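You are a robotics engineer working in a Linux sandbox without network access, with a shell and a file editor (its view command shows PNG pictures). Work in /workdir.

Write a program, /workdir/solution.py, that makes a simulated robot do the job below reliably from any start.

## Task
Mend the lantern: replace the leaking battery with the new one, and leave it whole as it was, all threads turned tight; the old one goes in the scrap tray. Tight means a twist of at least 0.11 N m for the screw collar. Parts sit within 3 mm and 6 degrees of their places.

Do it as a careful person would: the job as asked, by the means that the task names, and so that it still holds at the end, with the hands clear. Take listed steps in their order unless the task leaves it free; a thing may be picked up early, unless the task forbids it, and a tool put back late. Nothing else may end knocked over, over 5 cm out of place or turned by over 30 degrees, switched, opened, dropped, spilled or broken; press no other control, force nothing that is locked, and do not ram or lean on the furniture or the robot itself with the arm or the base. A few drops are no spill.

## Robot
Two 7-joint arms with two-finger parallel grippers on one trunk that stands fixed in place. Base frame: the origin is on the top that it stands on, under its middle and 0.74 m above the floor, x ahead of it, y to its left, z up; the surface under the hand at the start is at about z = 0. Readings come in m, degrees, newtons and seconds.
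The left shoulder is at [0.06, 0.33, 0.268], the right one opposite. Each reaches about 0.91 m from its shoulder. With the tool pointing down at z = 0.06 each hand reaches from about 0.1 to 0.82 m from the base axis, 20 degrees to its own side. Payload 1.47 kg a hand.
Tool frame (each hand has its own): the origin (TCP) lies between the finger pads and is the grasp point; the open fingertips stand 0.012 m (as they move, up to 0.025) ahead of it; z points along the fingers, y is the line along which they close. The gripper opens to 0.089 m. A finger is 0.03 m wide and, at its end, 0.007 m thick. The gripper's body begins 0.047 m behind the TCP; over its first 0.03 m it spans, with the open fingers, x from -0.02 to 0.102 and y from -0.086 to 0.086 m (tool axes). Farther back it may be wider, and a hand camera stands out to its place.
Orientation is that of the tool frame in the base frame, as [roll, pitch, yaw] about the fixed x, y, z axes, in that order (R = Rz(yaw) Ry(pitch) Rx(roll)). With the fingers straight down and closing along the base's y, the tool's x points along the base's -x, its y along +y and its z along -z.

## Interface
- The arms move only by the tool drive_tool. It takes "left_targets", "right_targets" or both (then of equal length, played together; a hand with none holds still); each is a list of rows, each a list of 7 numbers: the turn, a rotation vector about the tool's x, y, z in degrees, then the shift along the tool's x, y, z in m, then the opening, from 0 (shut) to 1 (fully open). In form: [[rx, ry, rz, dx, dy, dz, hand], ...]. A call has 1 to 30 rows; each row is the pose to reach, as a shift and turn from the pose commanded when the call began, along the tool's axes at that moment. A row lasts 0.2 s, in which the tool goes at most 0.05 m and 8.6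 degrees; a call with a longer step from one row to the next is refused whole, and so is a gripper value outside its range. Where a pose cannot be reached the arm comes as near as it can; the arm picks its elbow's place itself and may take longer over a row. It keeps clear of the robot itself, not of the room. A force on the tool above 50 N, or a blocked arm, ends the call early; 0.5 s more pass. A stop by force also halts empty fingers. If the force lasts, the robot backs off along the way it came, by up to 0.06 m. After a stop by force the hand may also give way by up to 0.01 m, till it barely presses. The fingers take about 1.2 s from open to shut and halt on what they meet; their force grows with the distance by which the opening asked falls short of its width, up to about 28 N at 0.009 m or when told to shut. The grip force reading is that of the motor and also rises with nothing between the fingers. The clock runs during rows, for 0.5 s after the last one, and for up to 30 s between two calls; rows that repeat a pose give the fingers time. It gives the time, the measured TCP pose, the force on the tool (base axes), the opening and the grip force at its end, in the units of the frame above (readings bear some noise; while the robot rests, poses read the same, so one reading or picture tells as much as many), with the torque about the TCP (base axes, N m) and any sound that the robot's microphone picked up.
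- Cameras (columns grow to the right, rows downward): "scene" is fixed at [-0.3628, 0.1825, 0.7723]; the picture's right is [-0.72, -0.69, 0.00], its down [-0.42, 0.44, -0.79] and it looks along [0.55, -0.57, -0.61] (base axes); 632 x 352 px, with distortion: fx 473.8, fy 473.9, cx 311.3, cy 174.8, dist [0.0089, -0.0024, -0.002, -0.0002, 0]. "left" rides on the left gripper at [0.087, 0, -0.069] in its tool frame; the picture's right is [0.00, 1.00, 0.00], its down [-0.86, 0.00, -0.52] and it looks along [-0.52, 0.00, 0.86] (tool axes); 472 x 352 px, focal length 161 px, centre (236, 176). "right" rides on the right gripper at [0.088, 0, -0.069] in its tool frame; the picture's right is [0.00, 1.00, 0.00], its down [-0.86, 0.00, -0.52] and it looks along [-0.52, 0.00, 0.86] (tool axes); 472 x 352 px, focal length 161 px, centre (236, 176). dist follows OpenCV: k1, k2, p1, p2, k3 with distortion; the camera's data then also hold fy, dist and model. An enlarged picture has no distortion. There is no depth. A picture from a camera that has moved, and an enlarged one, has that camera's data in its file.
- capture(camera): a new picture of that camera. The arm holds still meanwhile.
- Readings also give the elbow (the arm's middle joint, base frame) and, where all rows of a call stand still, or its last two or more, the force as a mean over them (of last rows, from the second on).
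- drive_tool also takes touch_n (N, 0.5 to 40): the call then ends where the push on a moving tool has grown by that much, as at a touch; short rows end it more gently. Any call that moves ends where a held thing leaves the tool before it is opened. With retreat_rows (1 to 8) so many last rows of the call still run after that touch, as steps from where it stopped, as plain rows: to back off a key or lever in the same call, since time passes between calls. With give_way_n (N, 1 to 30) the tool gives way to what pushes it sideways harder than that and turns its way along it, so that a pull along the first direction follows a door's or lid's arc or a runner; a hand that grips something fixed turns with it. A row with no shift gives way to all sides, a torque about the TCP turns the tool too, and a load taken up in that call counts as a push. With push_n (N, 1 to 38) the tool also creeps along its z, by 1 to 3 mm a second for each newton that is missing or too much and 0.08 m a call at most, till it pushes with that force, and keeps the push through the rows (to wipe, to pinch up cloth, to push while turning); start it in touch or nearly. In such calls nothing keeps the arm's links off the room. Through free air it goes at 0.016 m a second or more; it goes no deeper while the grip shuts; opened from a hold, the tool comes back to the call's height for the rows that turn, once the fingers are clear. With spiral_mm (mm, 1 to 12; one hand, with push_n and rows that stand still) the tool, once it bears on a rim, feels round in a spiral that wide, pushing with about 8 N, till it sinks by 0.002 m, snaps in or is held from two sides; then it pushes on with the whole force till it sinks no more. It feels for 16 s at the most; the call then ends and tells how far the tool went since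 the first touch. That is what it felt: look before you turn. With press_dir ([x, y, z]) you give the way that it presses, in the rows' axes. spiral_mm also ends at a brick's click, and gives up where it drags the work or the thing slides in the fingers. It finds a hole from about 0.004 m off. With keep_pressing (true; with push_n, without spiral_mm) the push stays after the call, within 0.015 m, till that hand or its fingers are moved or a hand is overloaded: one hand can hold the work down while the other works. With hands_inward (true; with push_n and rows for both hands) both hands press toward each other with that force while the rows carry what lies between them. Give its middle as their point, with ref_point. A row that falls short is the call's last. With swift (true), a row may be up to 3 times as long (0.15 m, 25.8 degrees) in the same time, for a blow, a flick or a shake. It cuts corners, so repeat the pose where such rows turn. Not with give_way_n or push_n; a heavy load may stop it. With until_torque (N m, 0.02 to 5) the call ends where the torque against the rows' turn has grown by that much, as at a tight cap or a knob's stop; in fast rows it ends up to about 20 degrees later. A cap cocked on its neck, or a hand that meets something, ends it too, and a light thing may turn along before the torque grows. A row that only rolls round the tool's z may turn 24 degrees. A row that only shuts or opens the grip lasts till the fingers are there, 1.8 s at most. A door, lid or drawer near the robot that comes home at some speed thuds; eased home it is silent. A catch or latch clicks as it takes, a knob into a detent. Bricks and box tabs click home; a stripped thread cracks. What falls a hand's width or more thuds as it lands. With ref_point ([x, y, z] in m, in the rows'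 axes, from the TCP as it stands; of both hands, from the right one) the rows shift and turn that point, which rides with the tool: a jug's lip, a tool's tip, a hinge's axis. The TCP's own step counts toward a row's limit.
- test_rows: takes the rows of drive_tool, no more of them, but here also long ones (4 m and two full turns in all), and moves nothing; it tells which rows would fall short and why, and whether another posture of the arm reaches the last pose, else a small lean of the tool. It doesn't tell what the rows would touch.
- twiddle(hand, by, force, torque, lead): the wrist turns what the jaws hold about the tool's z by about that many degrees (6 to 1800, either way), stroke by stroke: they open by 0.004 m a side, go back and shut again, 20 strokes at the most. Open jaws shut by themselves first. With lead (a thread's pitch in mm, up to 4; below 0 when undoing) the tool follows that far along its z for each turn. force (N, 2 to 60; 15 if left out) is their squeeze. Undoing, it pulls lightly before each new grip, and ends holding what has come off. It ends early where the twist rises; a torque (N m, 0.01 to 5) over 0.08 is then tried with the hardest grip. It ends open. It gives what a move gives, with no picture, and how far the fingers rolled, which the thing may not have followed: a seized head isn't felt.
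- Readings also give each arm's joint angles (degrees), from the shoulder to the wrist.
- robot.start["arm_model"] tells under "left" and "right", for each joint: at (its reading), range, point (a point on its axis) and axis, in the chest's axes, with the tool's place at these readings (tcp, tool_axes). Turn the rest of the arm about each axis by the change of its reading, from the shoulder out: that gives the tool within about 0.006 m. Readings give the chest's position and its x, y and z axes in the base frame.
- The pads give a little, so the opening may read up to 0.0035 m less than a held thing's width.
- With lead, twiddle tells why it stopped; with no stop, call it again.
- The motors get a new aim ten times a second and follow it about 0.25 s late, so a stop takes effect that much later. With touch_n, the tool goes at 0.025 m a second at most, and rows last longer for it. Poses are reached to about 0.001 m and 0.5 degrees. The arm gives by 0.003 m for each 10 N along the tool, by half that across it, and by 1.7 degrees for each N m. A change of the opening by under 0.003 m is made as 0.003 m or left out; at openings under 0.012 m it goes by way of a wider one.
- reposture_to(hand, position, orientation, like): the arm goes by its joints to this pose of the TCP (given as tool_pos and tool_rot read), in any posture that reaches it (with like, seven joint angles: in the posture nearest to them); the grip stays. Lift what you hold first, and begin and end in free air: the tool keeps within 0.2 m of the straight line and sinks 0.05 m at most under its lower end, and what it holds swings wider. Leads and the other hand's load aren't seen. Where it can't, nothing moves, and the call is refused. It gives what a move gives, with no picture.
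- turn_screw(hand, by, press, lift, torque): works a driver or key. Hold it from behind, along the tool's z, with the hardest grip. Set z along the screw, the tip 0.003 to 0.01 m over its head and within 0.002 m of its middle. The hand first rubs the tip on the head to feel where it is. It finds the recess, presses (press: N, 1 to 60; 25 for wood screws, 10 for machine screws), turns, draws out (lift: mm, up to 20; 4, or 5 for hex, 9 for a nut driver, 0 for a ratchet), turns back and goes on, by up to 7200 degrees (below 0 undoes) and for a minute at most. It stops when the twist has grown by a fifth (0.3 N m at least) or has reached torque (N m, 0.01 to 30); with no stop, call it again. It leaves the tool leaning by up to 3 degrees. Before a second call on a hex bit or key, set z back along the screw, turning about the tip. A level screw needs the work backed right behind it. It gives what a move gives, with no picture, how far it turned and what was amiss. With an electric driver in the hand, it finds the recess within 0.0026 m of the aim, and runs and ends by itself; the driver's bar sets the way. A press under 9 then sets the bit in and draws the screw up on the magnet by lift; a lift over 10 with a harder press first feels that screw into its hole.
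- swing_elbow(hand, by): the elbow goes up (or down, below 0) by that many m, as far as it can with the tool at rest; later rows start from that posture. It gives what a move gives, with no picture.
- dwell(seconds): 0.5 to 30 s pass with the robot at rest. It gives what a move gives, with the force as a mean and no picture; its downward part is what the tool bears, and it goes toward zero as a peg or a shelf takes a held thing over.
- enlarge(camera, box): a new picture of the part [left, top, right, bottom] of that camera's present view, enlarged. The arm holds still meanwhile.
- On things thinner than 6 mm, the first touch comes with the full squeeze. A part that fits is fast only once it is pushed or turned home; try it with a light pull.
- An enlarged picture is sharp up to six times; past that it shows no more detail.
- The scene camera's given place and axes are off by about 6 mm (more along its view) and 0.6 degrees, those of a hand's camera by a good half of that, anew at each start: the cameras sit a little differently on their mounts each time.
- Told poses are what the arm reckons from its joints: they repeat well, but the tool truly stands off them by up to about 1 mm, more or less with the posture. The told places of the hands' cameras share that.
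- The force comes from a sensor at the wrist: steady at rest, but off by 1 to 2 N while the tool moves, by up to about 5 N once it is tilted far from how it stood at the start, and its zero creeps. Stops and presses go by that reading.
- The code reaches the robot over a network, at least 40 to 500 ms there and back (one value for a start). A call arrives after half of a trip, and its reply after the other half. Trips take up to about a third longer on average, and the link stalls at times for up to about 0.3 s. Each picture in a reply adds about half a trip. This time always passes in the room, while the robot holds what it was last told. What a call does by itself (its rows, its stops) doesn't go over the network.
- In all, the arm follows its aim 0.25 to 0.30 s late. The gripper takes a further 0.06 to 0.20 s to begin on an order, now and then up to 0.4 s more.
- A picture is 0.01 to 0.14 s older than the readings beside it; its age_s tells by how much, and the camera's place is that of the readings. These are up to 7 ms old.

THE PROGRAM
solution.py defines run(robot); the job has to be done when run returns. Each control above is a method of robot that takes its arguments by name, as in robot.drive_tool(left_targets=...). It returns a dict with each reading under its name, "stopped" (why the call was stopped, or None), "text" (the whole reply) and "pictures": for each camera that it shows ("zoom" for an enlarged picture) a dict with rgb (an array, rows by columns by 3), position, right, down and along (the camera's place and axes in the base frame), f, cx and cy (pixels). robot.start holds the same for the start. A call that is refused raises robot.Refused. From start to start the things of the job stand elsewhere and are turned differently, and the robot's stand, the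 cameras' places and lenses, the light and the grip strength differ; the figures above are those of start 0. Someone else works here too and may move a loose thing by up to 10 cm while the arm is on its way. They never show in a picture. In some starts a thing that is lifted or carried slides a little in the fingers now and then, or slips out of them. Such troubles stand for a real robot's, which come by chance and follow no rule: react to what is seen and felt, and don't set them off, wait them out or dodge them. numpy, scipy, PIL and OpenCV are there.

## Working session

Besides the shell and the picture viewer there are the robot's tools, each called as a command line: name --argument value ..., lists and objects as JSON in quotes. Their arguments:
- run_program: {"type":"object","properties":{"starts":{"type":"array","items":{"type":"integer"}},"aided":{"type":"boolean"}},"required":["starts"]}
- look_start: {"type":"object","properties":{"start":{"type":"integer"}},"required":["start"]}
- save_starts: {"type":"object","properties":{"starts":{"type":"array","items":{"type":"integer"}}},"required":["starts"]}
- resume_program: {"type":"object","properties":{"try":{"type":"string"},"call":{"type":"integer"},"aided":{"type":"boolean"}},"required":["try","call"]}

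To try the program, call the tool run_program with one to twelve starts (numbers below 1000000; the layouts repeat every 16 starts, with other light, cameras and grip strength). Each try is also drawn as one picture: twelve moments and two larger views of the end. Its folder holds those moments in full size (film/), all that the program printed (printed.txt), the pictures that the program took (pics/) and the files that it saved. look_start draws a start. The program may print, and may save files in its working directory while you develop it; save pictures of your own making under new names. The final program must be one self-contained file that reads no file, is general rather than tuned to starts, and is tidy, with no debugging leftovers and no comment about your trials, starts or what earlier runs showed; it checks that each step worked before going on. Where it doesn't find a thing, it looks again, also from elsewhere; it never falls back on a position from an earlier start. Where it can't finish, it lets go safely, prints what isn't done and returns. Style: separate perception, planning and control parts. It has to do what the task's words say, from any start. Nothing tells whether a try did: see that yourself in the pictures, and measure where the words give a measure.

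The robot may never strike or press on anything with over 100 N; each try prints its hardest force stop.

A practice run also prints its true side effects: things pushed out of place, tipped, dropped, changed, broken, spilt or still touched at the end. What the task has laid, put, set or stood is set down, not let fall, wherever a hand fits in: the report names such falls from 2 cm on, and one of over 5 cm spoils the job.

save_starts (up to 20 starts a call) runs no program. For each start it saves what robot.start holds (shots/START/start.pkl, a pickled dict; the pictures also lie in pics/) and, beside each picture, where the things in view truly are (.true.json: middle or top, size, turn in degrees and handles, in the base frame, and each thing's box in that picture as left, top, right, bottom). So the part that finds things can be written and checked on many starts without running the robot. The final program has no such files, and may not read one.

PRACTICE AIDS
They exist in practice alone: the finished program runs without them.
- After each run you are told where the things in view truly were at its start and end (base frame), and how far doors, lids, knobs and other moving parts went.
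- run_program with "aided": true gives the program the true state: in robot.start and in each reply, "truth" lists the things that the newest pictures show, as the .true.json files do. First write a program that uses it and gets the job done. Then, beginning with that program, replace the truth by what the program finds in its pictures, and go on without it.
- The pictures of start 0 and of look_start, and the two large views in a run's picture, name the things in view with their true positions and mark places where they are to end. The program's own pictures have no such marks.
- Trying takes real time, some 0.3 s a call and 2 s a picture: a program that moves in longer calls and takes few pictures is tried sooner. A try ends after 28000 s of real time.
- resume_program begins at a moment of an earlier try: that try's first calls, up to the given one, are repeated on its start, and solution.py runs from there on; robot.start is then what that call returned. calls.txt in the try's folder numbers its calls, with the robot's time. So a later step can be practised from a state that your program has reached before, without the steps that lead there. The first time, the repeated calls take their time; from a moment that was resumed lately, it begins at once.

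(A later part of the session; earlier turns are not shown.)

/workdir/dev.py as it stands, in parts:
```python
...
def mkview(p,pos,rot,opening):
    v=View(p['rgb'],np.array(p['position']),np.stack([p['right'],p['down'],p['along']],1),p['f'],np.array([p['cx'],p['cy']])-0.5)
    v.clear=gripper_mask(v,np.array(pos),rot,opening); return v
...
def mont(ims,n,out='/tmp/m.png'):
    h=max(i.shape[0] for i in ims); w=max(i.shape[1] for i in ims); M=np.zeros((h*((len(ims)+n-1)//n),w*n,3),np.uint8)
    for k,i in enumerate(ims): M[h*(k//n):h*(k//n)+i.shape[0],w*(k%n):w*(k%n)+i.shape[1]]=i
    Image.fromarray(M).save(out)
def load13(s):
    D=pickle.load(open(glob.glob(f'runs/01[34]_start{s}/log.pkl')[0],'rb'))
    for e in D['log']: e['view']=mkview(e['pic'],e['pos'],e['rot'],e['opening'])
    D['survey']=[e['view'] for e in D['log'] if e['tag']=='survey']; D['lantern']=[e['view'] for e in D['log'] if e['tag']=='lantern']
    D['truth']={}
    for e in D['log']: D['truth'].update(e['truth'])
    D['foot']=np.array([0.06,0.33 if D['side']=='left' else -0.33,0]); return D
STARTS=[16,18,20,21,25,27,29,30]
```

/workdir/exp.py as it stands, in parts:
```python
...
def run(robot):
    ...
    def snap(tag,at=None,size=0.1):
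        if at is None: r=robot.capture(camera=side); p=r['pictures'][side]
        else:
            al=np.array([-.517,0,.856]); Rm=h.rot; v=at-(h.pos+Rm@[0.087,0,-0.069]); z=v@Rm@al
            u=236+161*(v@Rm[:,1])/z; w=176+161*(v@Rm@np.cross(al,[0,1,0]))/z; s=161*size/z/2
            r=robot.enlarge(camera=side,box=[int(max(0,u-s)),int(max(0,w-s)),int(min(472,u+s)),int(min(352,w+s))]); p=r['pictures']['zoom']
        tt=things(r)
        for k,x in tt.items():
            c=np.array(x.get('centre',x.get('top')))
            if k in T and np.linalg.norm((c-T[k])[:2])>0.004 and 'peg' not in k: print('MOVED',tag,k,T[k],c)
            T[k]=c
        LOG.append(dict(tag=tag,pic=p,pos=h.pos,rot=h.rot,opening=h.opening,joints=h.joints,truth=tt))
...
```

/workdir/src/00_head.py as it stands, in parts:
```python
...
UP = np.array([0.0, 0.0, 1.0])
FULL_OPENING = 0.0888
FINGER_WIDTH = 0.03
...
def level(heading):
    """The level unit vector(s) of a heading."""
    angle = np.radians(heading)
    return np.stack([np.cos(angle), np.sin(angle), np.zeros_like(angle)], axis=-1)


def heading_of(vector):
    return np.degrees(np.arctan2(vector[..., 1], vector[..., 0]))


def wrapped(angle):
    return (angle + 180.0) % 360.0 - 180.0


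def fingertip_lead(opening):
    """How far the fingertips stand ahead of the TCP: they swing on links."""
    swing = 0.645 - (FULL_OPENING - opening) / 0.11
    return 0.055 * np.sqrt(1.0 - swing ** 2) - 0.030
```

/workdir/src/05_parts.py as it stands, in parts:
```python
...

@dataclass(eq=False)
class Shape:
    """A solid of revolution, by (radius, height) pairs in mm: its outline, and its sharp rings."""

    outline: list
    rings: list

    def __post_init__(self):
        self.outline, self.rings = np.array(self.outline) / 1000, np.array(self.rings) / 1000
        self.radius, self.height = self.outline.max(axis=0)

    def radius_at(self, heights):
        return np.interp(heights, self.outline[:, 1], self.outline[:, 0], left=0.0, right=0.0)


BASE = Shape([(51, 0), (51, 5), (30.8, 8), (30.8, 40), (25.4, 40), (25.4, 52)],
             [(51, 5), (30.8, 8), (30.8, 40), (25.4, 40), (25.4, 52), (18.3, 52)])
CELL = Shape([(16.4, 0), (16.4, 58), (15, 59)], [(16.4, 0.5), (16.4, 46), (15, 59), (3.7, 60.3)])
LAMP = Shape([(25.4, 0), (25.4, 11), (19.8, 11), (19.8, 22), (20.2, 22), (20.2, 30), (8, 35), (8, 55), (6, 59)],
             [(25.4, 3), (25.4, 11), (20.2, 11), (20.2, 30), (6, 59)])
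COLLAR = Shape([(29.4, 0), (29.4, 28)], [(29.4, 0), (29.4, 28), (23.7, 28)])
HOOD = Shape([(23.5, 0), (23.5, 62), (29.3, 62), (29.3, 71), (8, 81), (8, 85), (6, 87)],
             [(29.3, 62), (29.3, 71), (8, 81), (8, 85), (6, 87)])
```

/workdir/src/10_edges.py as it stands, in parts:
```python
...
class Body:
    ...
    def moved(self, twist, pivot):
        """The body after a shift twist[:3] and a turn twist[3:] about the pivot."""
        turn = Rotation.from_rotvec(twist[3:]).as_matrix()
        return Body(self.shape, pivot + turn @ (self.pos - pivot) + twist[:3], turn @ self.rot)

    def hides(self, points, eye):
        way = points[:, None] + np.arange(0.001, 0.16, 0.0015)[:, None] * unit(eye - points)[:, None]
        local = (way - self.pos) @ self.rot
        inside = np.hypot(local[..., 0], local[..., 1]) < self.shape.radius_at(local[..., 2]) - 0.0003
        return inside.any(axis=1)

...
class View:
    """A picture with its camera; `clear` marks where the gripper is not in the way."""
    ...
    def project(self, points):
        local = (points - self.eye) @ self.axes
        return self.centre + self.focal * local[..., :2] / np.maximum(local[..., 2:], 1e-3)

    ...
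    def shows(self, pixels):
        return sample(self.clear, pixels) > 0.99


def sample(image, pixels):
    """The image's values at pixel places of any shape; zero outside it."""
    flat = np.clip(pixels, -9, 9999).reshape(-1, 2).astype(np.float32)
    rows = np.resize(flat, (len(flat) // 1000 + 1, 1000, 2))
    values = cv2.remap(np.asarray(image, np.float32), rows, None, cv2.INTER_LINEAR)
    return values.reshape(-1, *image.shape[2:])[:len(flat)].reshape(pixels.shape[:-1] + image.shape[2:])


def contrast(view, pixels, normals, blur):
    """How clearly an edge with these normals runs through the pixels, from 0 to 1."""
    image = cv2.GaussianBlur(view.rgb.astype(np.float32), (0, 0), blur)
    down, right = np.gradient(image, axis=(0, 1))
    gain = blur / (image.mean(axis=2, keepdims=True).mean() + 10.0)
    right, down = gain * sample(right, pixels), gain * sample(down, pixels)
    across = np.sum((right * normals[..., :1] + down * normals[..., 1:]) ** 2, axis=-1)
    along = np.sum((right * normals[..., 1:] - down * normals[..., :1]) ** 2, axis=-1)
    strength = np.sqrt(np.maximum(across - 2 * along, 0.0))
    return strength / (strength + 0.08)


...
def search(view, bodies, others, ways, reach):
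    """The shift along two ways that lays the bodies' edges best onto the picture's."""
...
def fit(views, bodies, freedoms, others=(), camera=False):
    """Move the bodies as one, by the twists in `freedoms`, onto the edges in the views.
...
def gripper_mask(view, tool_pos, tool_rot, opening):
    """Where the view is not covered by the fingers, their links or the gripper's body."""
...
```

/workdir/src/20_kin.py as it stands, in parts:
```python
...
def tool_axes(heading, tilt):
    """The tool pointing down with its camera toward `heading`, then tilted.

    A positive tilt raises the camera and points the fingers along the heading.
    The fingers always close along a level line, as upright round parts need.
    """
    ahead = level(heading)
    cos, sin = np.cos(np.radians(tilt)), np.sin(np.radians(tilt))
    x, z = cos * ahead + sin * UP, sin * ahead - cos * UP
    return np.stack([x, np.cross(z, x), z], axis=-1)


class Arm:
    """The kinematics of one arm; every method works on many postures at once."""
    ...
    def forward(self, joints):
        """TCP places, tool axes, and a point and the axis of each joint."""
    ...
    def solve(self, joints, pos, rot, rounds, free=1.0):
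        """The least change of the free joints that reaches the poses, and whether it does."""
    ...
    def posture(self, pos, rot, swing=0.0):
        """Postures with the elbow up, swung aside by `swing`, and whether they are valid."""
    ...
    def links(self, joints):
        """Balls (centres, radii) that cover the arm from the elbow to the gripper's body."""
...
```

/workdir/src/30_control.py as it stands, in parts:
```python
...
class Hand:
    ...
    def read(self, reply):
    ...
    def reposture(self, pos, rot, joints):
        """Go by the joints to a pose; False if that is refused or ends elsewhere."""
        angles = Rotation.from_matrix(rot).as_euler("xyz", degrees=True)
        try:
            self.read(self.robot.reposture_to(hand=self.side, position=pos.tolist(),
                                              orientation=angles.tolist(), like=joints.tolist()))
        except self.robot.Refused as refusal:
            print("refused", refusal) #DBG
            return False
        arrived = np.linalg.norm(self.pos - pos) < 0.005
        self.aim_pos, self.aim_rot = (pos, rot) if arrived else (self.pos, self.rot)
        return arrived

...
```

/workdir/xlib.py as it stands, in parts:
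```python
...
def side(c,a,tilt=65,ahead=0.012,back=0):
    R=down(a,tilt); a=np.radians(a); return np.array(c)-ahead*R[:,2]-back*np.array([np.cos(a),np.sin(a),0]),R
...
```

```bash
cd /workdir && cat >> src/12_survey.py <<'EOF'


HUES = {"red": (2, 11, 0.22), "green": (140, 30, 0.09), "blue": (222, 17, 0.12)}
GRID_STEP = 0.004


def table_grid(middle, reach):
    steps = np.arange(-reach, reach + 1e-6, GRID_STEP)
    return np.stack(np.meshgrid(middle[0] + steps, middle[1] + steps, indexing="ij") + (0 * steps[:, None] * steps,), -1)


def table_tint(views, places):
    """The colour cast of the camera and the light, taking the table at these places as grey."""
    colours = np.vstack([sample(view.rgb, view.project(places))[view.shows(view.project(places))] for view in views])
    return np.median((colours + 1) / (colours.mean(axis=1, keepdims=True) + 1), axis=0)


def colour_mask(view, tint, colour):
    """The pixels of one of the HUES, or those that are "plain": grey, and without any edge."""
    image = cv2.GaussianBlur((view.rgb / tint).astype(np.float32), (0, 0), 0.7)
    hue, saturation, value = np.moveaxis(cv2.cvtColor(image, cv2.COLOR_RGB2HSV), -1, 0)
    if colour == "plain":
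        slope = np.hypot(*np.gradient(np.log(value + 10)))
        return (saturation < 0.12) & (slope < 0.045) & (value > 0.3 * np.median(value))
    middle, spread, least = HUES[colour]
    return (np.abs(wrapped(hue - middle)) < spread) & (saturation > least)


def from_above(views, tint, colour, places):
    """For each place, how many views show the colour there, and how many show the place."""
    hits, seen = np.zeros((2, *places.shape[:-1]))
    for view in views:
        pixels = view.project(places)
        hits += view.shows(pixels) * sample(colour_mask(view, tint, colour), pixels)
        seen += view.shows(pixels)
    return hits, seen


def likely_places(views, tint, signs, grid):
    """Where the views agree best with a thing's signs: a few places, the best first."""
    votes = np.ones(grid.shape[:2])
    steps = np.arange(-25, 26) * GRID_STEP
    for colour, present, inner, outer, height in signs:
        radii = np.hypot(steps, steps[:, None]) * 1000
        ring = ((radii >= inner) & (radii <= outer)).astype(float)
        hits, seen = (cv2.filter2D(count, -1, ring / ring.sum())
                      for count in from_above(views, tint, colour, grid + height / 1000 * UP))
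        share = np.clip(hits / np.maximum(seen, 0.25 * len(views)), 0, 1)
        votes *= share if present else (1 - share) ** 2
    places = []
    while votes.max() > 0.08 and len(places) < 3:
        near = np.linalg.norm(grid - grid.reshape(-1, 3)[np.argmax(votes)], axis=-1) < 0.04
        places.append((grid[near & (votes > 0.9 * votes.max())].mean(axis=0),votes.max())) #DBG
        votes[near] = 0
    return places


def bare_table(views, tint, grid, around):
    """For each place of the grid, how far the bare table that joins `around` reaches from it."""
    hits, seen = from_above(views, tint, "plain", grid)
    bare = (hits >= 1.5) & (hits > 0.6 * seen)
    pieces, _ = ndimage.label(ndimage.binary_opening(bare, iterations=2))
    nearby = pieces[(np.linalg.norm(grid - around, axis=-1) < 0.12) & (pieces > 0)]
    return ndimage.distance_transform_edt(np.pad(np.isin(pieces, nearby), 1))[1:-1, 1:-1] * GRID_STEP
EOF
cat > t4.py <<'EOF'
exec(open('dev.py').read())
ims=[]
SG={'lantern base':[('green',1,10,24,134),('green',1,34,46,6),('green',0,58,68,5)],
    'new battery':[('red',1,4,12,59),('blue',1,0,14,15),('red',0,22,30,59)],
    'scrap tray':[('red',1,0,42,17),('red',0,72,88,17)]}
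for s in STARTS:
    D=load13(s); V=D['survey']; f=D['foot']; t=time.time()
    G=table_grid(f+[0.1,0,0],0.42); tint=table_tint(V,G[::4,::4].reshape(-1,3)[np.linalg.norm(G[::4,::4].reshape(-1,3)-f,axis=1)<0.3]); out=''
    for k,sg in SG.items():
        c=np.array(D['truth'][k]['centre'])
        out+=' | '+' '.join('%s %.2f'%(((p-c)[:2]*1e3).round(),v) for p,v in likely_places(V,tint,sg,G))
    R=bare_table(V,tint,G,np.array(D['truth']['lantern base']['centre'])*[1,1,0])
    print(s,round(time.time()-t,1),out)
    C=np.array([np.where(v.shows(v.project(G))[...,None],sample(v.rgb,v.project(G)),np.nan) for v in V]); im=np.nan_to_num(np.nanmedian(C,0))/tint
    im[R>0,1]+=25; im[R>0.04,2]+=70
    ims.append(cv2.resize(np.clip(im,0,255).astype(np.uint8)[::-1,::-1],None,fx=2,fy=2))
mont(ims,4)
EOF
python3 t4.py 2>&1 | grep -v -i warn
```

```text
  C=np.array([np.where(v.shows(v.project(G))[...,None],sample(v.rgb,v.project(G)),np.nan) for v in V]); im=np.nan_to_num(np.nanmedian(C,0))/tint
16 1.4  | [ 0. -5.] 0.58 [ 163. -165.] 0.08 | [-1. -6.] 0.64 | [-3.  1.] 0.99 [ 9. 39.] 0.53 [-14. -40.] 0.42
18 0.7  | [-3.  3.] 0.69 [32. 17.] 0.08 | [1. 5.] 0.44 | [-3. -4.] 0.91 [-42. -16.] 0.46 [39. -1.] 0.43
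20 0.6  | [ 1. -4.] 0.61 | [ 5. -6.] 0.17 | [ 1. -3.] 1.00 [40. -3.] 0.57 [-42.  -4.] 0.48
21 0.6  | [ 2. -2.] 0.73 | [2. 0.] 0.52 | [-4. -4.] 0.98 [-45.  -2.] 0.49 [37. -4.] 0.46
25 0.6  | [-4.  0.] 0.54 | [ 1. -1.] 0.52 | [-8.  8.] 0.89 [30. 19.] 0.47 [-50.   1.] 0.43
27 0.6  | [-2.  2.] 0.69 [ 4. 39.] 0.09 | [-1.  3.] 0.64 | [-4.  1.] 0.99 [-10.  39.] 0.55 [  8. -41.] 0.49
29 0.6  | [-3. -6.] 0.61 | [-1. -5.] 0.29 | [-4. -3.] 0.92 [-33.  25.] 0.50 [ 27. -34.] 0.44
30 0.6  | [ 0. -2.] 0.70 | [2. 3.] 0.36 | [ 2. -0.] 0.96 [41. -7.] 0.51 [-39.   9.] 0.46
```

View /tmp/m.png

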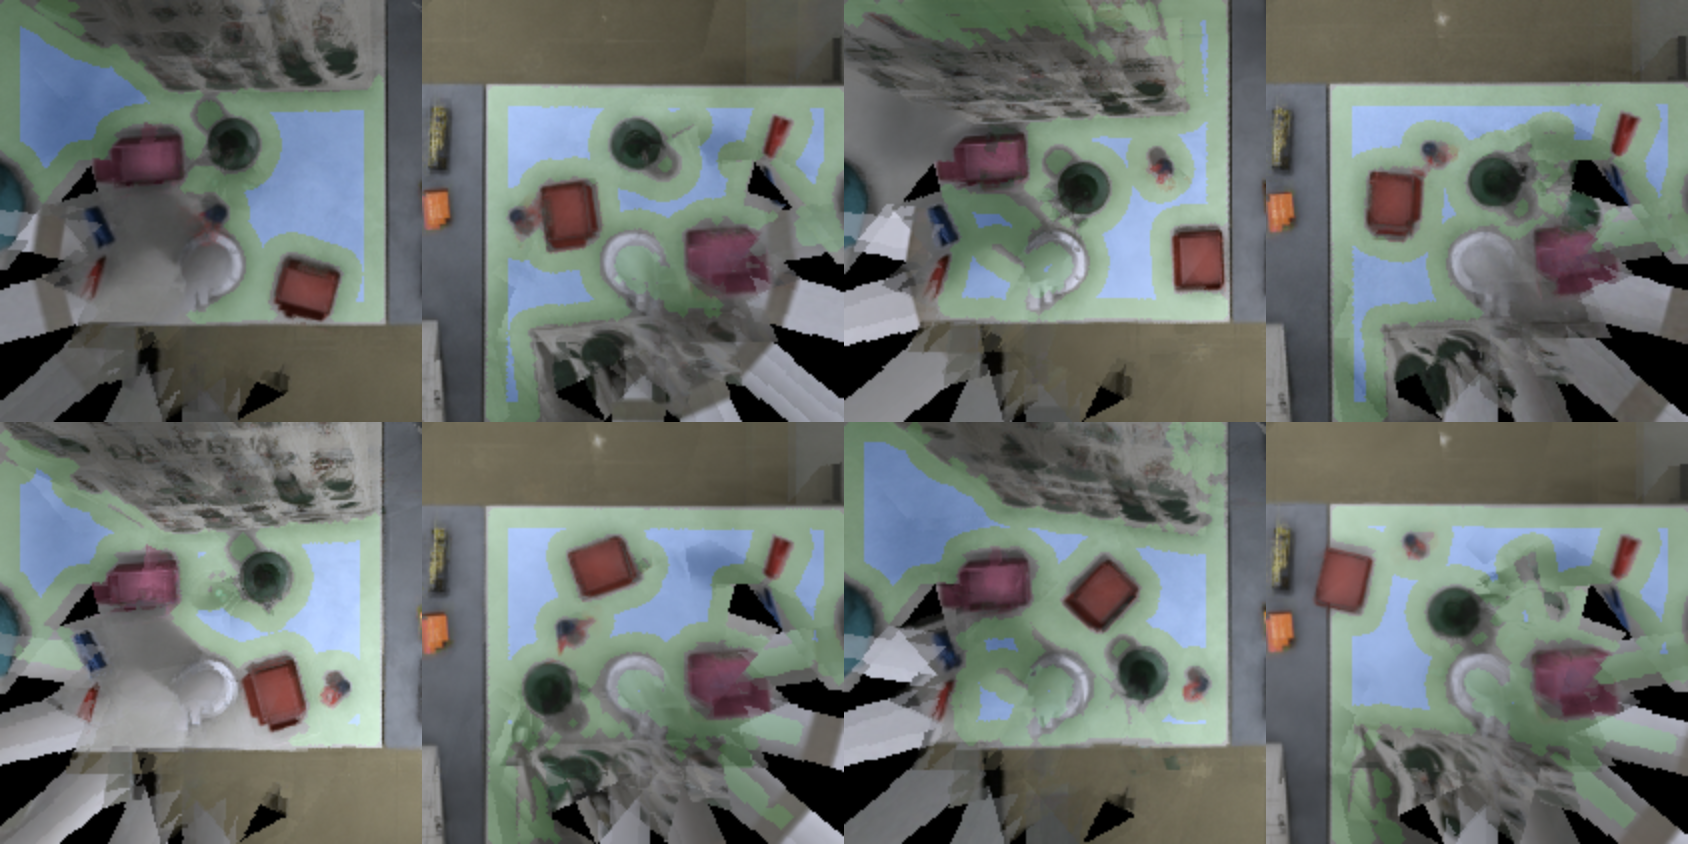

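```bash
cd /workdir && python3 - <<'EOF'
s=open('src/05_parts.py').read()
a=s.index("BASE = ")
s=s[:a]+'''@dataclass(eq=False)
class Part:
    """A thing of the job. Heights count from its own foot, but for `seat` and `entry`."""

    name: str
    signs: list            # (colour, there or not, inner radius, outer radius, height), in mm
    shape: Shape           # as it stands on the table
    hanging: Shape = None  # as it hangs in the fingers or sits in the lantern
    width: float = 0.0     # between the fingers
    lowest: float = 0.0    # the fingers stay above this
    seat: float = 0.0      # the height of its foot in the lantern
    entry: float = 0.0     # the height of its foot where it begins to fit

    def __post_init__(self):
        self.hanging = self.hanging or self.shape


def top_shape(collar):
    """Globe and hood, with the collar's lower edge at this height."""
    hood = [(29.3, 62), (29.3, 71), (8, 81), (8, 85), (6, 87)]
    rings = [(29.4, collar), (29.4, collar + 28), (23.7, collar + 28)]
    return Shape(rings + [(23.7, 62)] + hood, rings + hood)


CELL = Shape([(16.4, 0), (16.4, 58), (15, 59)], [(16.4, 0.5), (16.4, 46), (15, 59), (3.7, 60.3)])
CELL_TOP = [("red", True, 4, 12, 59), ("red", False, 22, 30, 59)]

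BASE = Part("lantern", [("green", True, 34, 46, 6), ("green", False, 58, 68, 5)],
            Shape([(51, 0), (51, 5), (30.8, 8), (30.8, 40), (25.4, 40), (25.4, 52)],
                  [(51, 5), (30.8, 8), (30.8, 40), (25.4, 40), (25.4, 52), (18.3, 52)]))
TRAY = Part("scrap tray", [("red", True, 0, 42, 17), ("red", False, 72, 88, 17)], Shape([(70, 0), (70, 30)], []))
OLD = Part("leaking battery", CELL_TOP, CELL, width=0.0327, lowest=0.046, seat=0.0085, entry=0.052)
NEW = replace(OLD, name="new battery", signs=CELL_TOP + [("blue", True, 0, 14, 10)])
LAMP = Part("lamp unit", [("red", True, 21, 26, 8), ("red", False, 0, 14, 32), ("red", False, 34, 42, 8)],
            Shape([(25.4, 0), (25.4, 11), (20.2, 11), (20.2, 30), (8, 35), (8, 55), (6, 59)],
                  [(25.4, 3), (25.4, 11), (20.2, 11), (20.2, 30), (6, 59)]),
            width=0.0159, lowest=0.038, seat=0.052, entry=0.069)
TOP = Part("top", [("green", True, 10, 24, 73), ("green", False, 38, 48, 71)], top_shape(0), top_shape(-20),
           width=0.0585, lowest=0.054, seat=0.063, entry=0.085)

TRAY_FLOOR = 0.004
COLLAR_WIDTH, COLLAR_GRIP_HEIGHT = 0.0588, 0.0645
THREAD_PITCH, THREAD_TURN = 0.002, 1000.0
TIGHT_TWIST = 0.11
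'''
s=s.replace("""        self.radius, self.height = self.outline.max(axis=0)
""","""        self.radius, self.top = self.outline.max(axis=0)
        self.bottom = self.outline[0, 1]
""")
open('src/05_parts.py','w').write(s)

s=open('src/12_survey.py').read()
s=s.replace("""places.append((grid[near & (votes > 0.9 * votes.max())].mean(axis=0),votes.max())) #DBG""","""places.append(grid[near & (votes > 0.9 * votes.max())].mean(axis=0))""")
s=s.replace("votes.max() > 0.08","votes.max() > 0.05")
s=s.replace("""    return np.stack(np.meshgrid(middle[0] + steps, middle[1] + steps, indexing="ij") + (0 * steps[:, None] * steps,), -1)""","""    return np.stack(np.meshgrid(middle[0] + steps, middle[1] + steps, 0.0, indexing="ij"), -1)[:, :, 0]""")
open('src/12_survey.py','w').write(s)
s=open('src/30_control.py').read()
s=s.replace("""        except self.robot.Refused as refusal:
            print("refused", refusal) #DBG
""","""        except self.robot.Refused:
""")
open('src/30_control.py','w').write(s)
EOF
cat > src/14_camera.py <<'EOF'


def told_view(picture):
    axes = np.stack([picture[name] for name in ("right", "down", "along")], axis=1)
    return View(picture["rgb"], np.array(picture["position"]), axes, picture["f"],
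                np.array([picture["cx"], picture["cy"]]) - 0.5, np.ones(picture["rgb"].shape[:2]))


def likely_side(start):
    """The side of the robot on which the scene camera sees more of the lantern's green."""
    view = told_view(start["pictures"]["scene"])
    grid = table_grid([0.15, 0.0], 0.66)
    grid = grid[np.abs(grid[..., 0] - 0.15) < 0.3]
    hits, _ = from_above([view], table_tint([view], grid), "green", grid + 0.06 * UP)
    return "left" if hits @ np.sign(grid[:, 1]) > 0 else "right"


class Camera:
    """The camera on a hand. Its place is reckoned from the hand's, by way of its mount."""

    def __init__(self, robot, hand):
        self.robot, self.hand = robot, hand
        told = told_view(robot.start["pictures"][hand.side])
        self.mount = replace(told, eye=(told.eye - hand.pos) @ hand.rot, axes=hand.rot.T @ told.axes)

    def placed(self, view):
        hand = self.hand
        view = replace(view, eye=hand.pos + hand.rot @ self.mount.eye, axes=hand.rot @ self.mount.axes)
        return replace(view, clear=gripper_mask(view, hand.pos, hand.rot, hand.opening))

    def wide(self):
        self.hand.read(self.robot.capture(camera=self.hand.side))
        return self.placed(told_view(self.hand.reply["pictures"][self.hand.side]))

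    def close(self, bodies, margin=0.012):
        """An enlarged view of the bodies."""
        self.hand.rest()
        pixels = self.placed(self.mount).project(np.vstack([body.hull(margin) for body in bodies]))
        box = np.clip([pixels.min(axis=0), pixels.max(axis=0)], 0, self.mount.rgb.shape[1::-1]).astype(int)
        if np.min(box[1] - box[0]) < 24:
            return self.wide()
        reply = self.robot.enlarge(camera=self.hand.side, box=box.ravel().tolist())
        return self.placed(told_view(reply["pictures"]["zoom"]))


def without(view, bodies):
    """The view with these bodies masked out."""
    clear = view.clear.copy()
    for body in bodies:
        cv2.fillConvexPoly(clear, cv2.convexHull(view.project(body.hull(0.003)).astype(np.int32)), 0)
    return replace(view, clear=clear)


def fit_standing(view, bodies, others=(), reach=0.012):
    """Bodies that stand together, shifted onto the view's edges; None if they are not there."""
    shift = search(view, bodies, list(others), np.eye(3)[:2], reach)
    bodies = [replace(body, pos=body.pos + shift) for body in bodies]
    bodies, found, _ = fit([view], bodies, np.eye(6)[:2], others)
    return bodies if found > ENOUGH_EDGES else None


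def fit_held(view, body, tool_pos, tool_rot):
    """A body in the fingers, which may have slid or swung there; None if it is not there."""
    x, y, z = tool_rot.T
    shifts = np.hstack([[x, y, z], np.zeros((3, 3))])
    swing = np.concatenate([np.zeros(3), y])
    best, most = None, ENOUGH_EDGES
    for angle in np.radians([0, -6, 6, -13, 13, -22, 22]):
        guess = body.moved(angle * swing, tool_pos + 0.015 * z)
        guess.pos = guess.pos + search(view, [guess], [], np.array([x, z]), 0.012)
        (guess,), found, _ = fit([view], [guess], np.vstack([shifts, swing]))
        if found > most:
            best, most = guess, found
        if most > ENOUGH_EDGES + 0.15:
            break
    return best
EOF
python3 - <<'EOF'
s=open('/workdir/src/10_edges.py').read()
s=s.replace('''@dataclass(eq=False)
class Body:''','''ENOUGH_EDGES = 0.5


@dataclass(eq=False)
class Body:''')
s=s.replace('''    def hides(self, points, eye):''','''    def hull(self, margin):
        """Points all round the body."""
        rings = [(radius + margin) * level(np.arange(0.0, 360.0, 30.0)) + height * UP
                 for radius, height in self.shape.outline]
        return np.vstack(rings) @ self.rot.T + self.pos

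    def hides(self, points, eye):''')
s=s.replace("image.mean(axis=2, keepdims=True).mean()","image.mean()")
open('/workdir/src/10_edges.py','w').write(s)
EOF
cat > src/22_plan.py <<'EOF'


CLEARANCE = 0.008
LOW_THINGS = 0.04   # whatever lies about on the table may be this high
UNSEEN_BEHIND = -0.225


def gripper_balls(opening):
    """Balls (x, y, z, radius in the tool frame) that cover the gripper, fingertips first."""
    half, tip = opening / 2, fingertip_lead(opening)
    pairs = [(half + 0.003, tip - 0.012, 0.014), (half + 0.01, tip - 0.04, 0.017),
             (half / 2 + 0.04, -0.05, 0.024), (0.025, -0.097, 0.04)]
    balls = [(0.0, side * y, z, radius) for y, z, radius in pairs for side in (-1, 1)]
    return np.array(balls + [(0.055, 0.0, -0.085, 0.018), (0.09, 0.0, -0.08, 0.022)])


def grip_pose(part, place, heading, tilt):
    """The tool's pose(s) for pinching an upright part as low down as is allowed."""
    rot, tilt = tool_axes(heading, tilt), np.asarray(tilt)[..., None]
    across = -0.008 * np.clip(tilt / 20.0, -1.0, 1.0)
    rise = (FINGER_WIDTH / 2 - np.abs(across)) * np.abs(np.sin(np.radians(tilt)))
    tip = place + (part.lowest + rise) * UP
    return tip - across * rot[..., 0] - fingertip_lead(part.width) * rot[..., 2], rot


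def collar_pose(place, heading, tilt, back=0.0):
    """The tool's pose(s) for pinching the collar from the side."""
    rot = tool_axes(heading, tilt)
    return place + COLLAR_GRIP_HEIGHT * UP - (0.012 + back) * rot[..., 2], rot


def approach_opening(part):
    return min(FULL_OPENING, part.width + 0.024)


def combinations(*choices):
    return [values.ravel().astype(float) for values in np.meshgrid(*choices)]


@dataclass
class Transfer:
    """How to move a part. Its bearings are the tool's headings, from straight out from the arm."""

    tilt: float
    first_bearing: float
    last_bearing: float
    height: float       # of the part's foot on the way
    hover: float        # of the tool above its grip, before it takes the part
    joints: np.ndarray  # at that hover


@dataclass
class Sweep:
    """How to work the collar: the tool's headings run through middle +- half."""

    tilt: float
    middle: float
    half: float
    joints: np.ndarray  # at the middle heading, drawn back by BACK

    BACK = 0.09


class Planner:
    """Finds postures and ways that one arm can take and that keep clear of the room."""

    def __init__(self, arm, other_arm):
        self.arm = arm
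        self.posts = [(arm.foot, 0.072, 0.3), (other_arm.foot, 0.12, 1.0), (np.zeros(3), 0.05, 1.0)]
        self.tall = cKDTree(np.empty((0, 3)))

    def note_tall(self, points):
        """Take the points, and all that is under them, as being in the way."""
        points = points[np.linalg.norm((points - self.arm.foot)[:, :2], axis=1) > 0.11]
        columns = np.vstack([points - drop * UP for drop in np.arange(0.0, 0.45, 0.016)])
        self.tall = cKDTree(np.unique(np.round(columns[columns[:, 2] > 0] / 0.008), axis=0) * 0.008)

    def gaps(self, centres, radii, bodies):
        """How far each ball is from the room and from the bodies."""
        gaps = np.minimum(self.tall.query(centres, distance_upper_bound=0.15)[0], centres[..., 0] - UNSEEN_BEHIND)
        posts = [(body.pos, body.shape.radius, body.pos[2] + body.shape.top) for body in bodies]
        for place, radius, top in self.posts + posts:
            aside = np.linalg.norm((centres - place)[..., :2], axis=-1) - radius
            gaps = np.minimum(gaps, np.hypot(np.maximum(aside, 0), np.maximum(centres[..., 2] - top, 0)))
        return gaps - radii

    def clearance(self, joints, opening, bodies):
        """The least gap of each posture."""
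        flat, balls = joints.reshape(-1, 7), gripper_balls(opening)
        tcp, tool, _, _ = self.arm.forward(flat)
        centres, radii = self.arm.links(flat)
        centres = np.concatenate([tcp[:, None] + balls[:, :3] @ tool.transpose(0, 2, 1), centres], axis=1)
        radii = np.concatenate([balls[:, 3], radii])
        above = (centres[..., 2] - radii)[:, 4:].min(axis=1) - LOW_THINGS
        gaps = self.gaps(centres, radii, bodies).min(axis=1)
        return np.where(above < CLEARANCE, np.minimum(above, gaps), gaps).reshape(joints.shape[:-1])

    def strain(self, joints, opening, bodies):
        """A cost for each posture: it grows near things and joint ends, and is endless at them."""
        gap, slack = self.clearance(joints, opening, bodies), self.arm.slack(joints)
        cost = 3.0 * np.clip(1 - gap / 0.04, 0, 1) ** 2 + 1.5 * np.clip(1 - slack / 12.0, 0, 1) ** 2
        return np.where((gap > CLEARANCE) & (slack > 0), cost, np.inf)

    def trace(self, joints, poses, opening, bodies):
        """The postures as the arms follow the poses, and the worst strain for each arm."""
        track, lost = [], np.zeros(len(joints), bool)
        for pos, rot in poses:
            joints, reached = self.arm.solve(joints, pos, rot, 7)
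            track.append(joints)
            lost |= ~reached
        track = np.array(track)
        return track, np.where(lost, np.inf, self.strain(track, opening, bodies).max(axis=0))

    def azimuth(self, place):
        return heading_of(place - self.arm.foot)

    def station(self, azimuth, bearing=0.0, tilt=10.0, radius=0.36, height=0.34):
        """Pose(s) high above the table; angles count toward the arm's own side."""
        azimuth, bearing = self.arm.outward * azimuth, self.arm.outward * bearing
        pos = self.arm.foot + np.asarray(radius)[..., None] * level(azimuth) + np.multiply.outer(height, UP)
        return pos, tool_axes(azimuth + bearing, tilt)

    def routes(self, start, goal, opening, bodies):
        """Lists of postures that lead to the goal in clear straight lines of the joints, best first."""
        stops, valid = self.arm.posture(*self.station(*combinations(
            [-20, 10, 40, 70, 100], [-110, 0, 110], [-15, 15], [0.26, 0.34], [0.27, 0.37])))
        stops = np.vstack([goal, stops[valid]])
        shares = np.linspace(0, 1, 15)[:, None, None]
        ends = self.clearance(np.array([start, goal]), opening, bodies)
        needed = np.minimum(0.025, np.minimum(ends[0] - 0.003 + 0.06 * shares, ends[1] - 0.003 + 0.06 * (1 - shares)))

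        def effort(first, last):
            clear = self.clearance(first + shares * (last - first), opening, bodies) >= needed[..., 0]
            return np.where(clear.all(axis=0), np.linalg.norm((last - first) * [2, 2, 1, 2, 1, 1, 0.4], axis=-1), np.inf)

        there, on = effort(start, stops), effort(stops, goal)
        routes = [(there[0], [goal])] + [(a + b + 30, [stop, goal]) for a, b, stop in zip(there, on, stops)][1:]
        for first in np.argsort(there)[:4]:
            rest = effort(stops[first], stops) + on
            routes.append((there[first] + rest.min() + 60, [stops[first], stops[np.argmin(rest)], goal]))
        return [route for cost, route in sorted(routes, key=lambda item: item[0]) if np.isfinite(cost)]

    def outlooks(self, place, height, bodies):
        """Postures for looking down at a place from different sides, the easiest first."""
        bearing, tilt, rise = combinations(np.arange(-90, 91, 15), [0, -12, -24, -36], [0.05, 0.09])
        pos, rot = place + np.outer(height + rise, UP), tool_axes(self.azimuth(place) + bearing, tilt)
        joints, valid = self.arm.posture(pos, rot)
        cost = np.where(valid, self.strain(joints, FULL_OPENING, bodies), np.inf) + np.abs(tilt + 10) / 40 + 3 * rise
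        chosen = []
        for wish in (0, -70, 70):
            best = np.argmin(cost + np.abs(bearing - wish) / 30)
            if np.isfinite(cost[best]):
                chosen.append(joints[best])
                cost[bearing == bearing[best]] = np.inf
        return chosen

    def arc(self, first, last, first_bearing, last_bearing, shares):
        """Places and headings on the way between two places, going round the arm's foot."""
        radii = [np.linalg.norm((place - self.arm.foot)[:2]) for place in (first, last)]
        way = []
        for share in shares:
            azimuth = self.azimuth(first) + share * wrapped(self.azimuth(last) - self.azimuth(first))
            place = self.arm.foot + np.interp(share, [0, 1], radii) * level(azimuth)
            way.append((place, azimuth + first_bearing + share * (last_bearing - first_bearing)))
        return way

    def transfers(self, part, first, last, bodies):
        """Ways to take the part at one place and to set it down at another, best first."""
        opening = approach_opening(part)
        bearing, tilt = combinations(np.arange(-150, 151, 15), [0, -8, -16, -24, -32, -42, 15, 30])
        ends = []
        for place in (first, last):
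            apart = [body for body in bodies if np.linalg.norm((body.pos - place)[:2]) > 0.025]
            joints, valid = self.arm.posture(*grip_pose(part, place, self.azimuth(place) + bearing, tilt))
            cost = np.where(valid, self.strain(joints, opening, apart), np.inf)
            ends.append((joints, cost + np.abs(tilt) / 60 + (bearing / 150) ** 2, apart))
        pairs = ends[0][1][:, None] + ends[1][1] + np.abs(bearing[:, None] - bearing) / 200
        pairs[(tilt[:, None] != tilt) | (np.abs(bearing[:, None] - bearing) % 30 > 0)] = np.inf
        best = np.argsort(pairs, axis=None)[:min(90, np.isfinite(pairs).sum())]
        if not len(best):
            return []
        a, b = np.unravel_index(best, pairs.shape)

        under = [body.pos[2] + body.shape.top for body in bodies if not all(body in end[2] for end in ends)]
        height = max(under + [LOW_THINGS]) + 0.02 - part.hanging.bottom
        way = self.arc(first, last, bearing[a], bearing[b], np.linspace(0, 1, 9))
        places = np.array([place for place, _ in way])
        while self.gaps(places + (height + part.hanging.bottom) * UP, 0.0, bodies).min() < 0.019 or \
                self.gaps(places + (height + part.hanging.bottom) * UP, part.shape.radius,
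                          [body for body in ends[0][2] if body in ends[1][2]]).min() < 0.015:
            height += 0.01
            if height > 0.26:
                return []

        def poses(steps, heights):
            return [grip_pose(part, place + level_ * UP, heading, tilt[a])
                    for place, heading in steps for level_ in heights]

        hover = part.shape.top - part.lowest + 0.035
        rising, cost = self.trace(ends[0][0][a], poses(way[:1], first[2] + np.array([hover / 2, hover])), opening, ends[0][2])
        lifted, lift = self.trace(ends[0][0][a], poses(way[:1], np.linspace(first[2], height, 3)[1:]), opening, ends[0][2])
        across, cross = self.trace(lifted[-1], poses(way[1:], [height]), part.width, bodies)
        _, lower = self.trace(across[-1], poses(way[-1:], np.linspace(height, last[2], 4)[1:]), opening, ends[1][2])
        cost = pairs[a, b] + np.max([cost, lift, cross, lower], axis=0)
        return [Transfer(tilt[a[k]], bearing[a[k]], bearing[b[k]], height, hover, rising[-1, k])
                for k in np.argsort(cost) if np.isfinite(cost[k])]

    def sweeps(self, place, bodies):
        """Ways to work the collar of the lantern at this place, best first."""
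        apart = [body for body in bodies if np.linalg.norm((body.pos - place)[:2]) > 0.025]
        middle, tilt, swing = combinations(np.arange(-180, 180, 10), [65, 73], [-50, -25, 0, 25, 50])
        joints, valid = self.arm.posture(*collar_pose(place, middle, tilt), swing)
        valid &= np.isfinite(self.strain(joints, FULL_OPENING, apart))
        if not valid.any():
            return []
        middle, tilt, joints, found = middle[valid], tilt[valid], joints[valid], []
        out, entering = self.trace(joints, [collar_pose(place, middle, tilt, back)
                                            for back in np.linspace(0, Sweep.BACK, 4)], FULL_OPENING, apart)
        for half in (30.0, 22.0, 15.0):
            tracks, costs = zip(*[self.trace(joints, [collar_pose(place, middle + turn, tilt)
                                                      for turn in np.linspace(0, side * (half + 4), 6)],
                                             COLLAR_WIDTH + 0.012, apart) for side in (-1, 1)])
            pace = np.abs(np.diff(tracks, axis=1)).max(axis=(0, 1, 3)) / ((half + 4) / 5)
            cost = np.max([entering, *costs], axis=0) + np.where(pace < 2.2, pace, np.inf) + 45.0 / half
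            found += [(cost[k], Sweep(tilt[k], middle[k], half, out[-1, k])) for k in np.flatnonzero(np.isfinite(cost))]
        return [sweep for _, sweep in sorted(found, key=lambda item: item[0])]

    def parking_spots(self, grid, bare, lantern, bodies):
        """Free places on the table for a part of the lantern, some way apart, best first."""
        spots, bare = grid[bare > 0.034], bare[bare > 0.034]
        radius = np.linalg.norm(spots - self.arm.foot, axis=1)
        gap = self.gaps(spots + 0.03 * UP, 0.03, bodies)
        cost = (np.linalg.norm(spots - lantern, axis=1) / 0.3 + np.clip(0.23 - radius, 0, 1) / 0.05
                + 2 * np.clip(1 - gap / 0.07, 0, 1) ** 2 + np.clip(0.055 - bare, 0, 1) / 0.03)
        cost[(gap < 0.018) | (radius > 0.45)] = np.inf
        chosen = []
        while np.isfinite(cost).any() and len(chosen) < 12:
            chosen.append(spots[np.argmin(cost)])
            cost[np.linalg.norm(spots - chosen[-1], axis=1) < 0.035] = np.inf
        return chosen
EOF
python3 - <<'EOF'
s=open('/workdir/src/20_kin.py').read()
s=s.replace("""    cos, sin = np.cos(np.radians(tilt)), np.sin(np.radians(tilt))
""","""    angle = np.radians(tilt)[..., None]
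    cos, sin = np.cos(angle), np.sin(angle)
""")
open('/workdir/src/20_kin.py','w').write(s)
EOF
cat > t6.py <<'EOF'
exec(open('dev.py').read())
L=pickle.load(open('runs/012_start0/log.pkl','rb'))
st=pickle.load(open('shots/0/start.pkl','rb')); A=Arm(st,'right'); P=Planner(A,Arm(st,'left'))
ok=[];bad=[]
for r,tilt,d,g,R,qs,t in L:
    c=max(P.clearance(q,0.055,[])[0] for q,k in qs if k[0])
    (ok if 'every' in t else bad).append((round(c,3),r,tilt,d))
print('refused but clear:',[(float(b[0]),*b[1:]) for b in bad if b[0]>CLEARANCE]); print('ok but not clear',[(float(b[0]),*b[1:]) for b in ok if b[0]<=CLEARANCE])
for s in range(16):
    st=pickle.load(open(f'shots/{s}/start.pkl','rb')); print(s,likely_side(st),end=' ')
EOF
python3 t6.py
```

```text
refused but clear: []
ok but not clear [(-0.004, 0.1, -45, 0), (0.002, 0.1, 75, -180), (-0.004, 0.125, -45, -60), (-0.004, 0.125, -45, -30), (-0.004, 0.125, -45, 0), (-0.004, 0.125, -45, 30), (-0.004, 0.125, -45, 60), (0.002, 0.125, 30, -180), (0.007, 0.125, 30, -150), (0.007, 0.125, 30, 150), (0.002, 0.125, 75, -180), (0.002, 0.125, 75, -150), (0.002, 0.125, 75, -120), (0.001, 0.125, 75, 90), (0.002, 0.125, 75, 120), (0.002, 0.125, 75, 150), (-0.004, 0.15, -45, -90), (-0.004, 0.15, -45, -60), (-0.004, 0.15, -45, -30), (-0.004, 0.15, -45, 0), (-0.004, 0.15, -45, 30), (-0.004, 0.15, -45, 60), (-0.004, 0.15, -45, 90), (0.002, 0.15, 75, -180), (0.002, 0.15, 75, -150), (0.002, 0.15, 75, -120), (0.002, 0.15, 75, -90), (0.002, 0.15, 75, 90), (0.002, 0.15, 75, 120), (0.002, 0.15, 75, 150), (-0.004, 0.18, -45, -90), (-0.004, 0.18, -45, -60), (-0.004, 0.18, -45, -30), (-0.004, 0.18, -45, 0), (-0.004, 0.18, -45, 30), (-0.004, 0.18, -45, 60), (-0.004, 0.18, -45, 90), (0.002, 0.18, 75, -180), (0.002, 0.18, 75, -150), (0.002, 0.18, 75, -120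), (0.002, 0.18, 75, -90), (0.002, 0.18, 75, 90), (0.002, 0.18, 75, 120), (0.002, 0.18, 75, 150)]
0 right 1 right 2 left 3 left 4 right 5 left 6 right 7 left 8 left 9 right 10 right 11 left 12 right 13 right 14 left 15 right 
```

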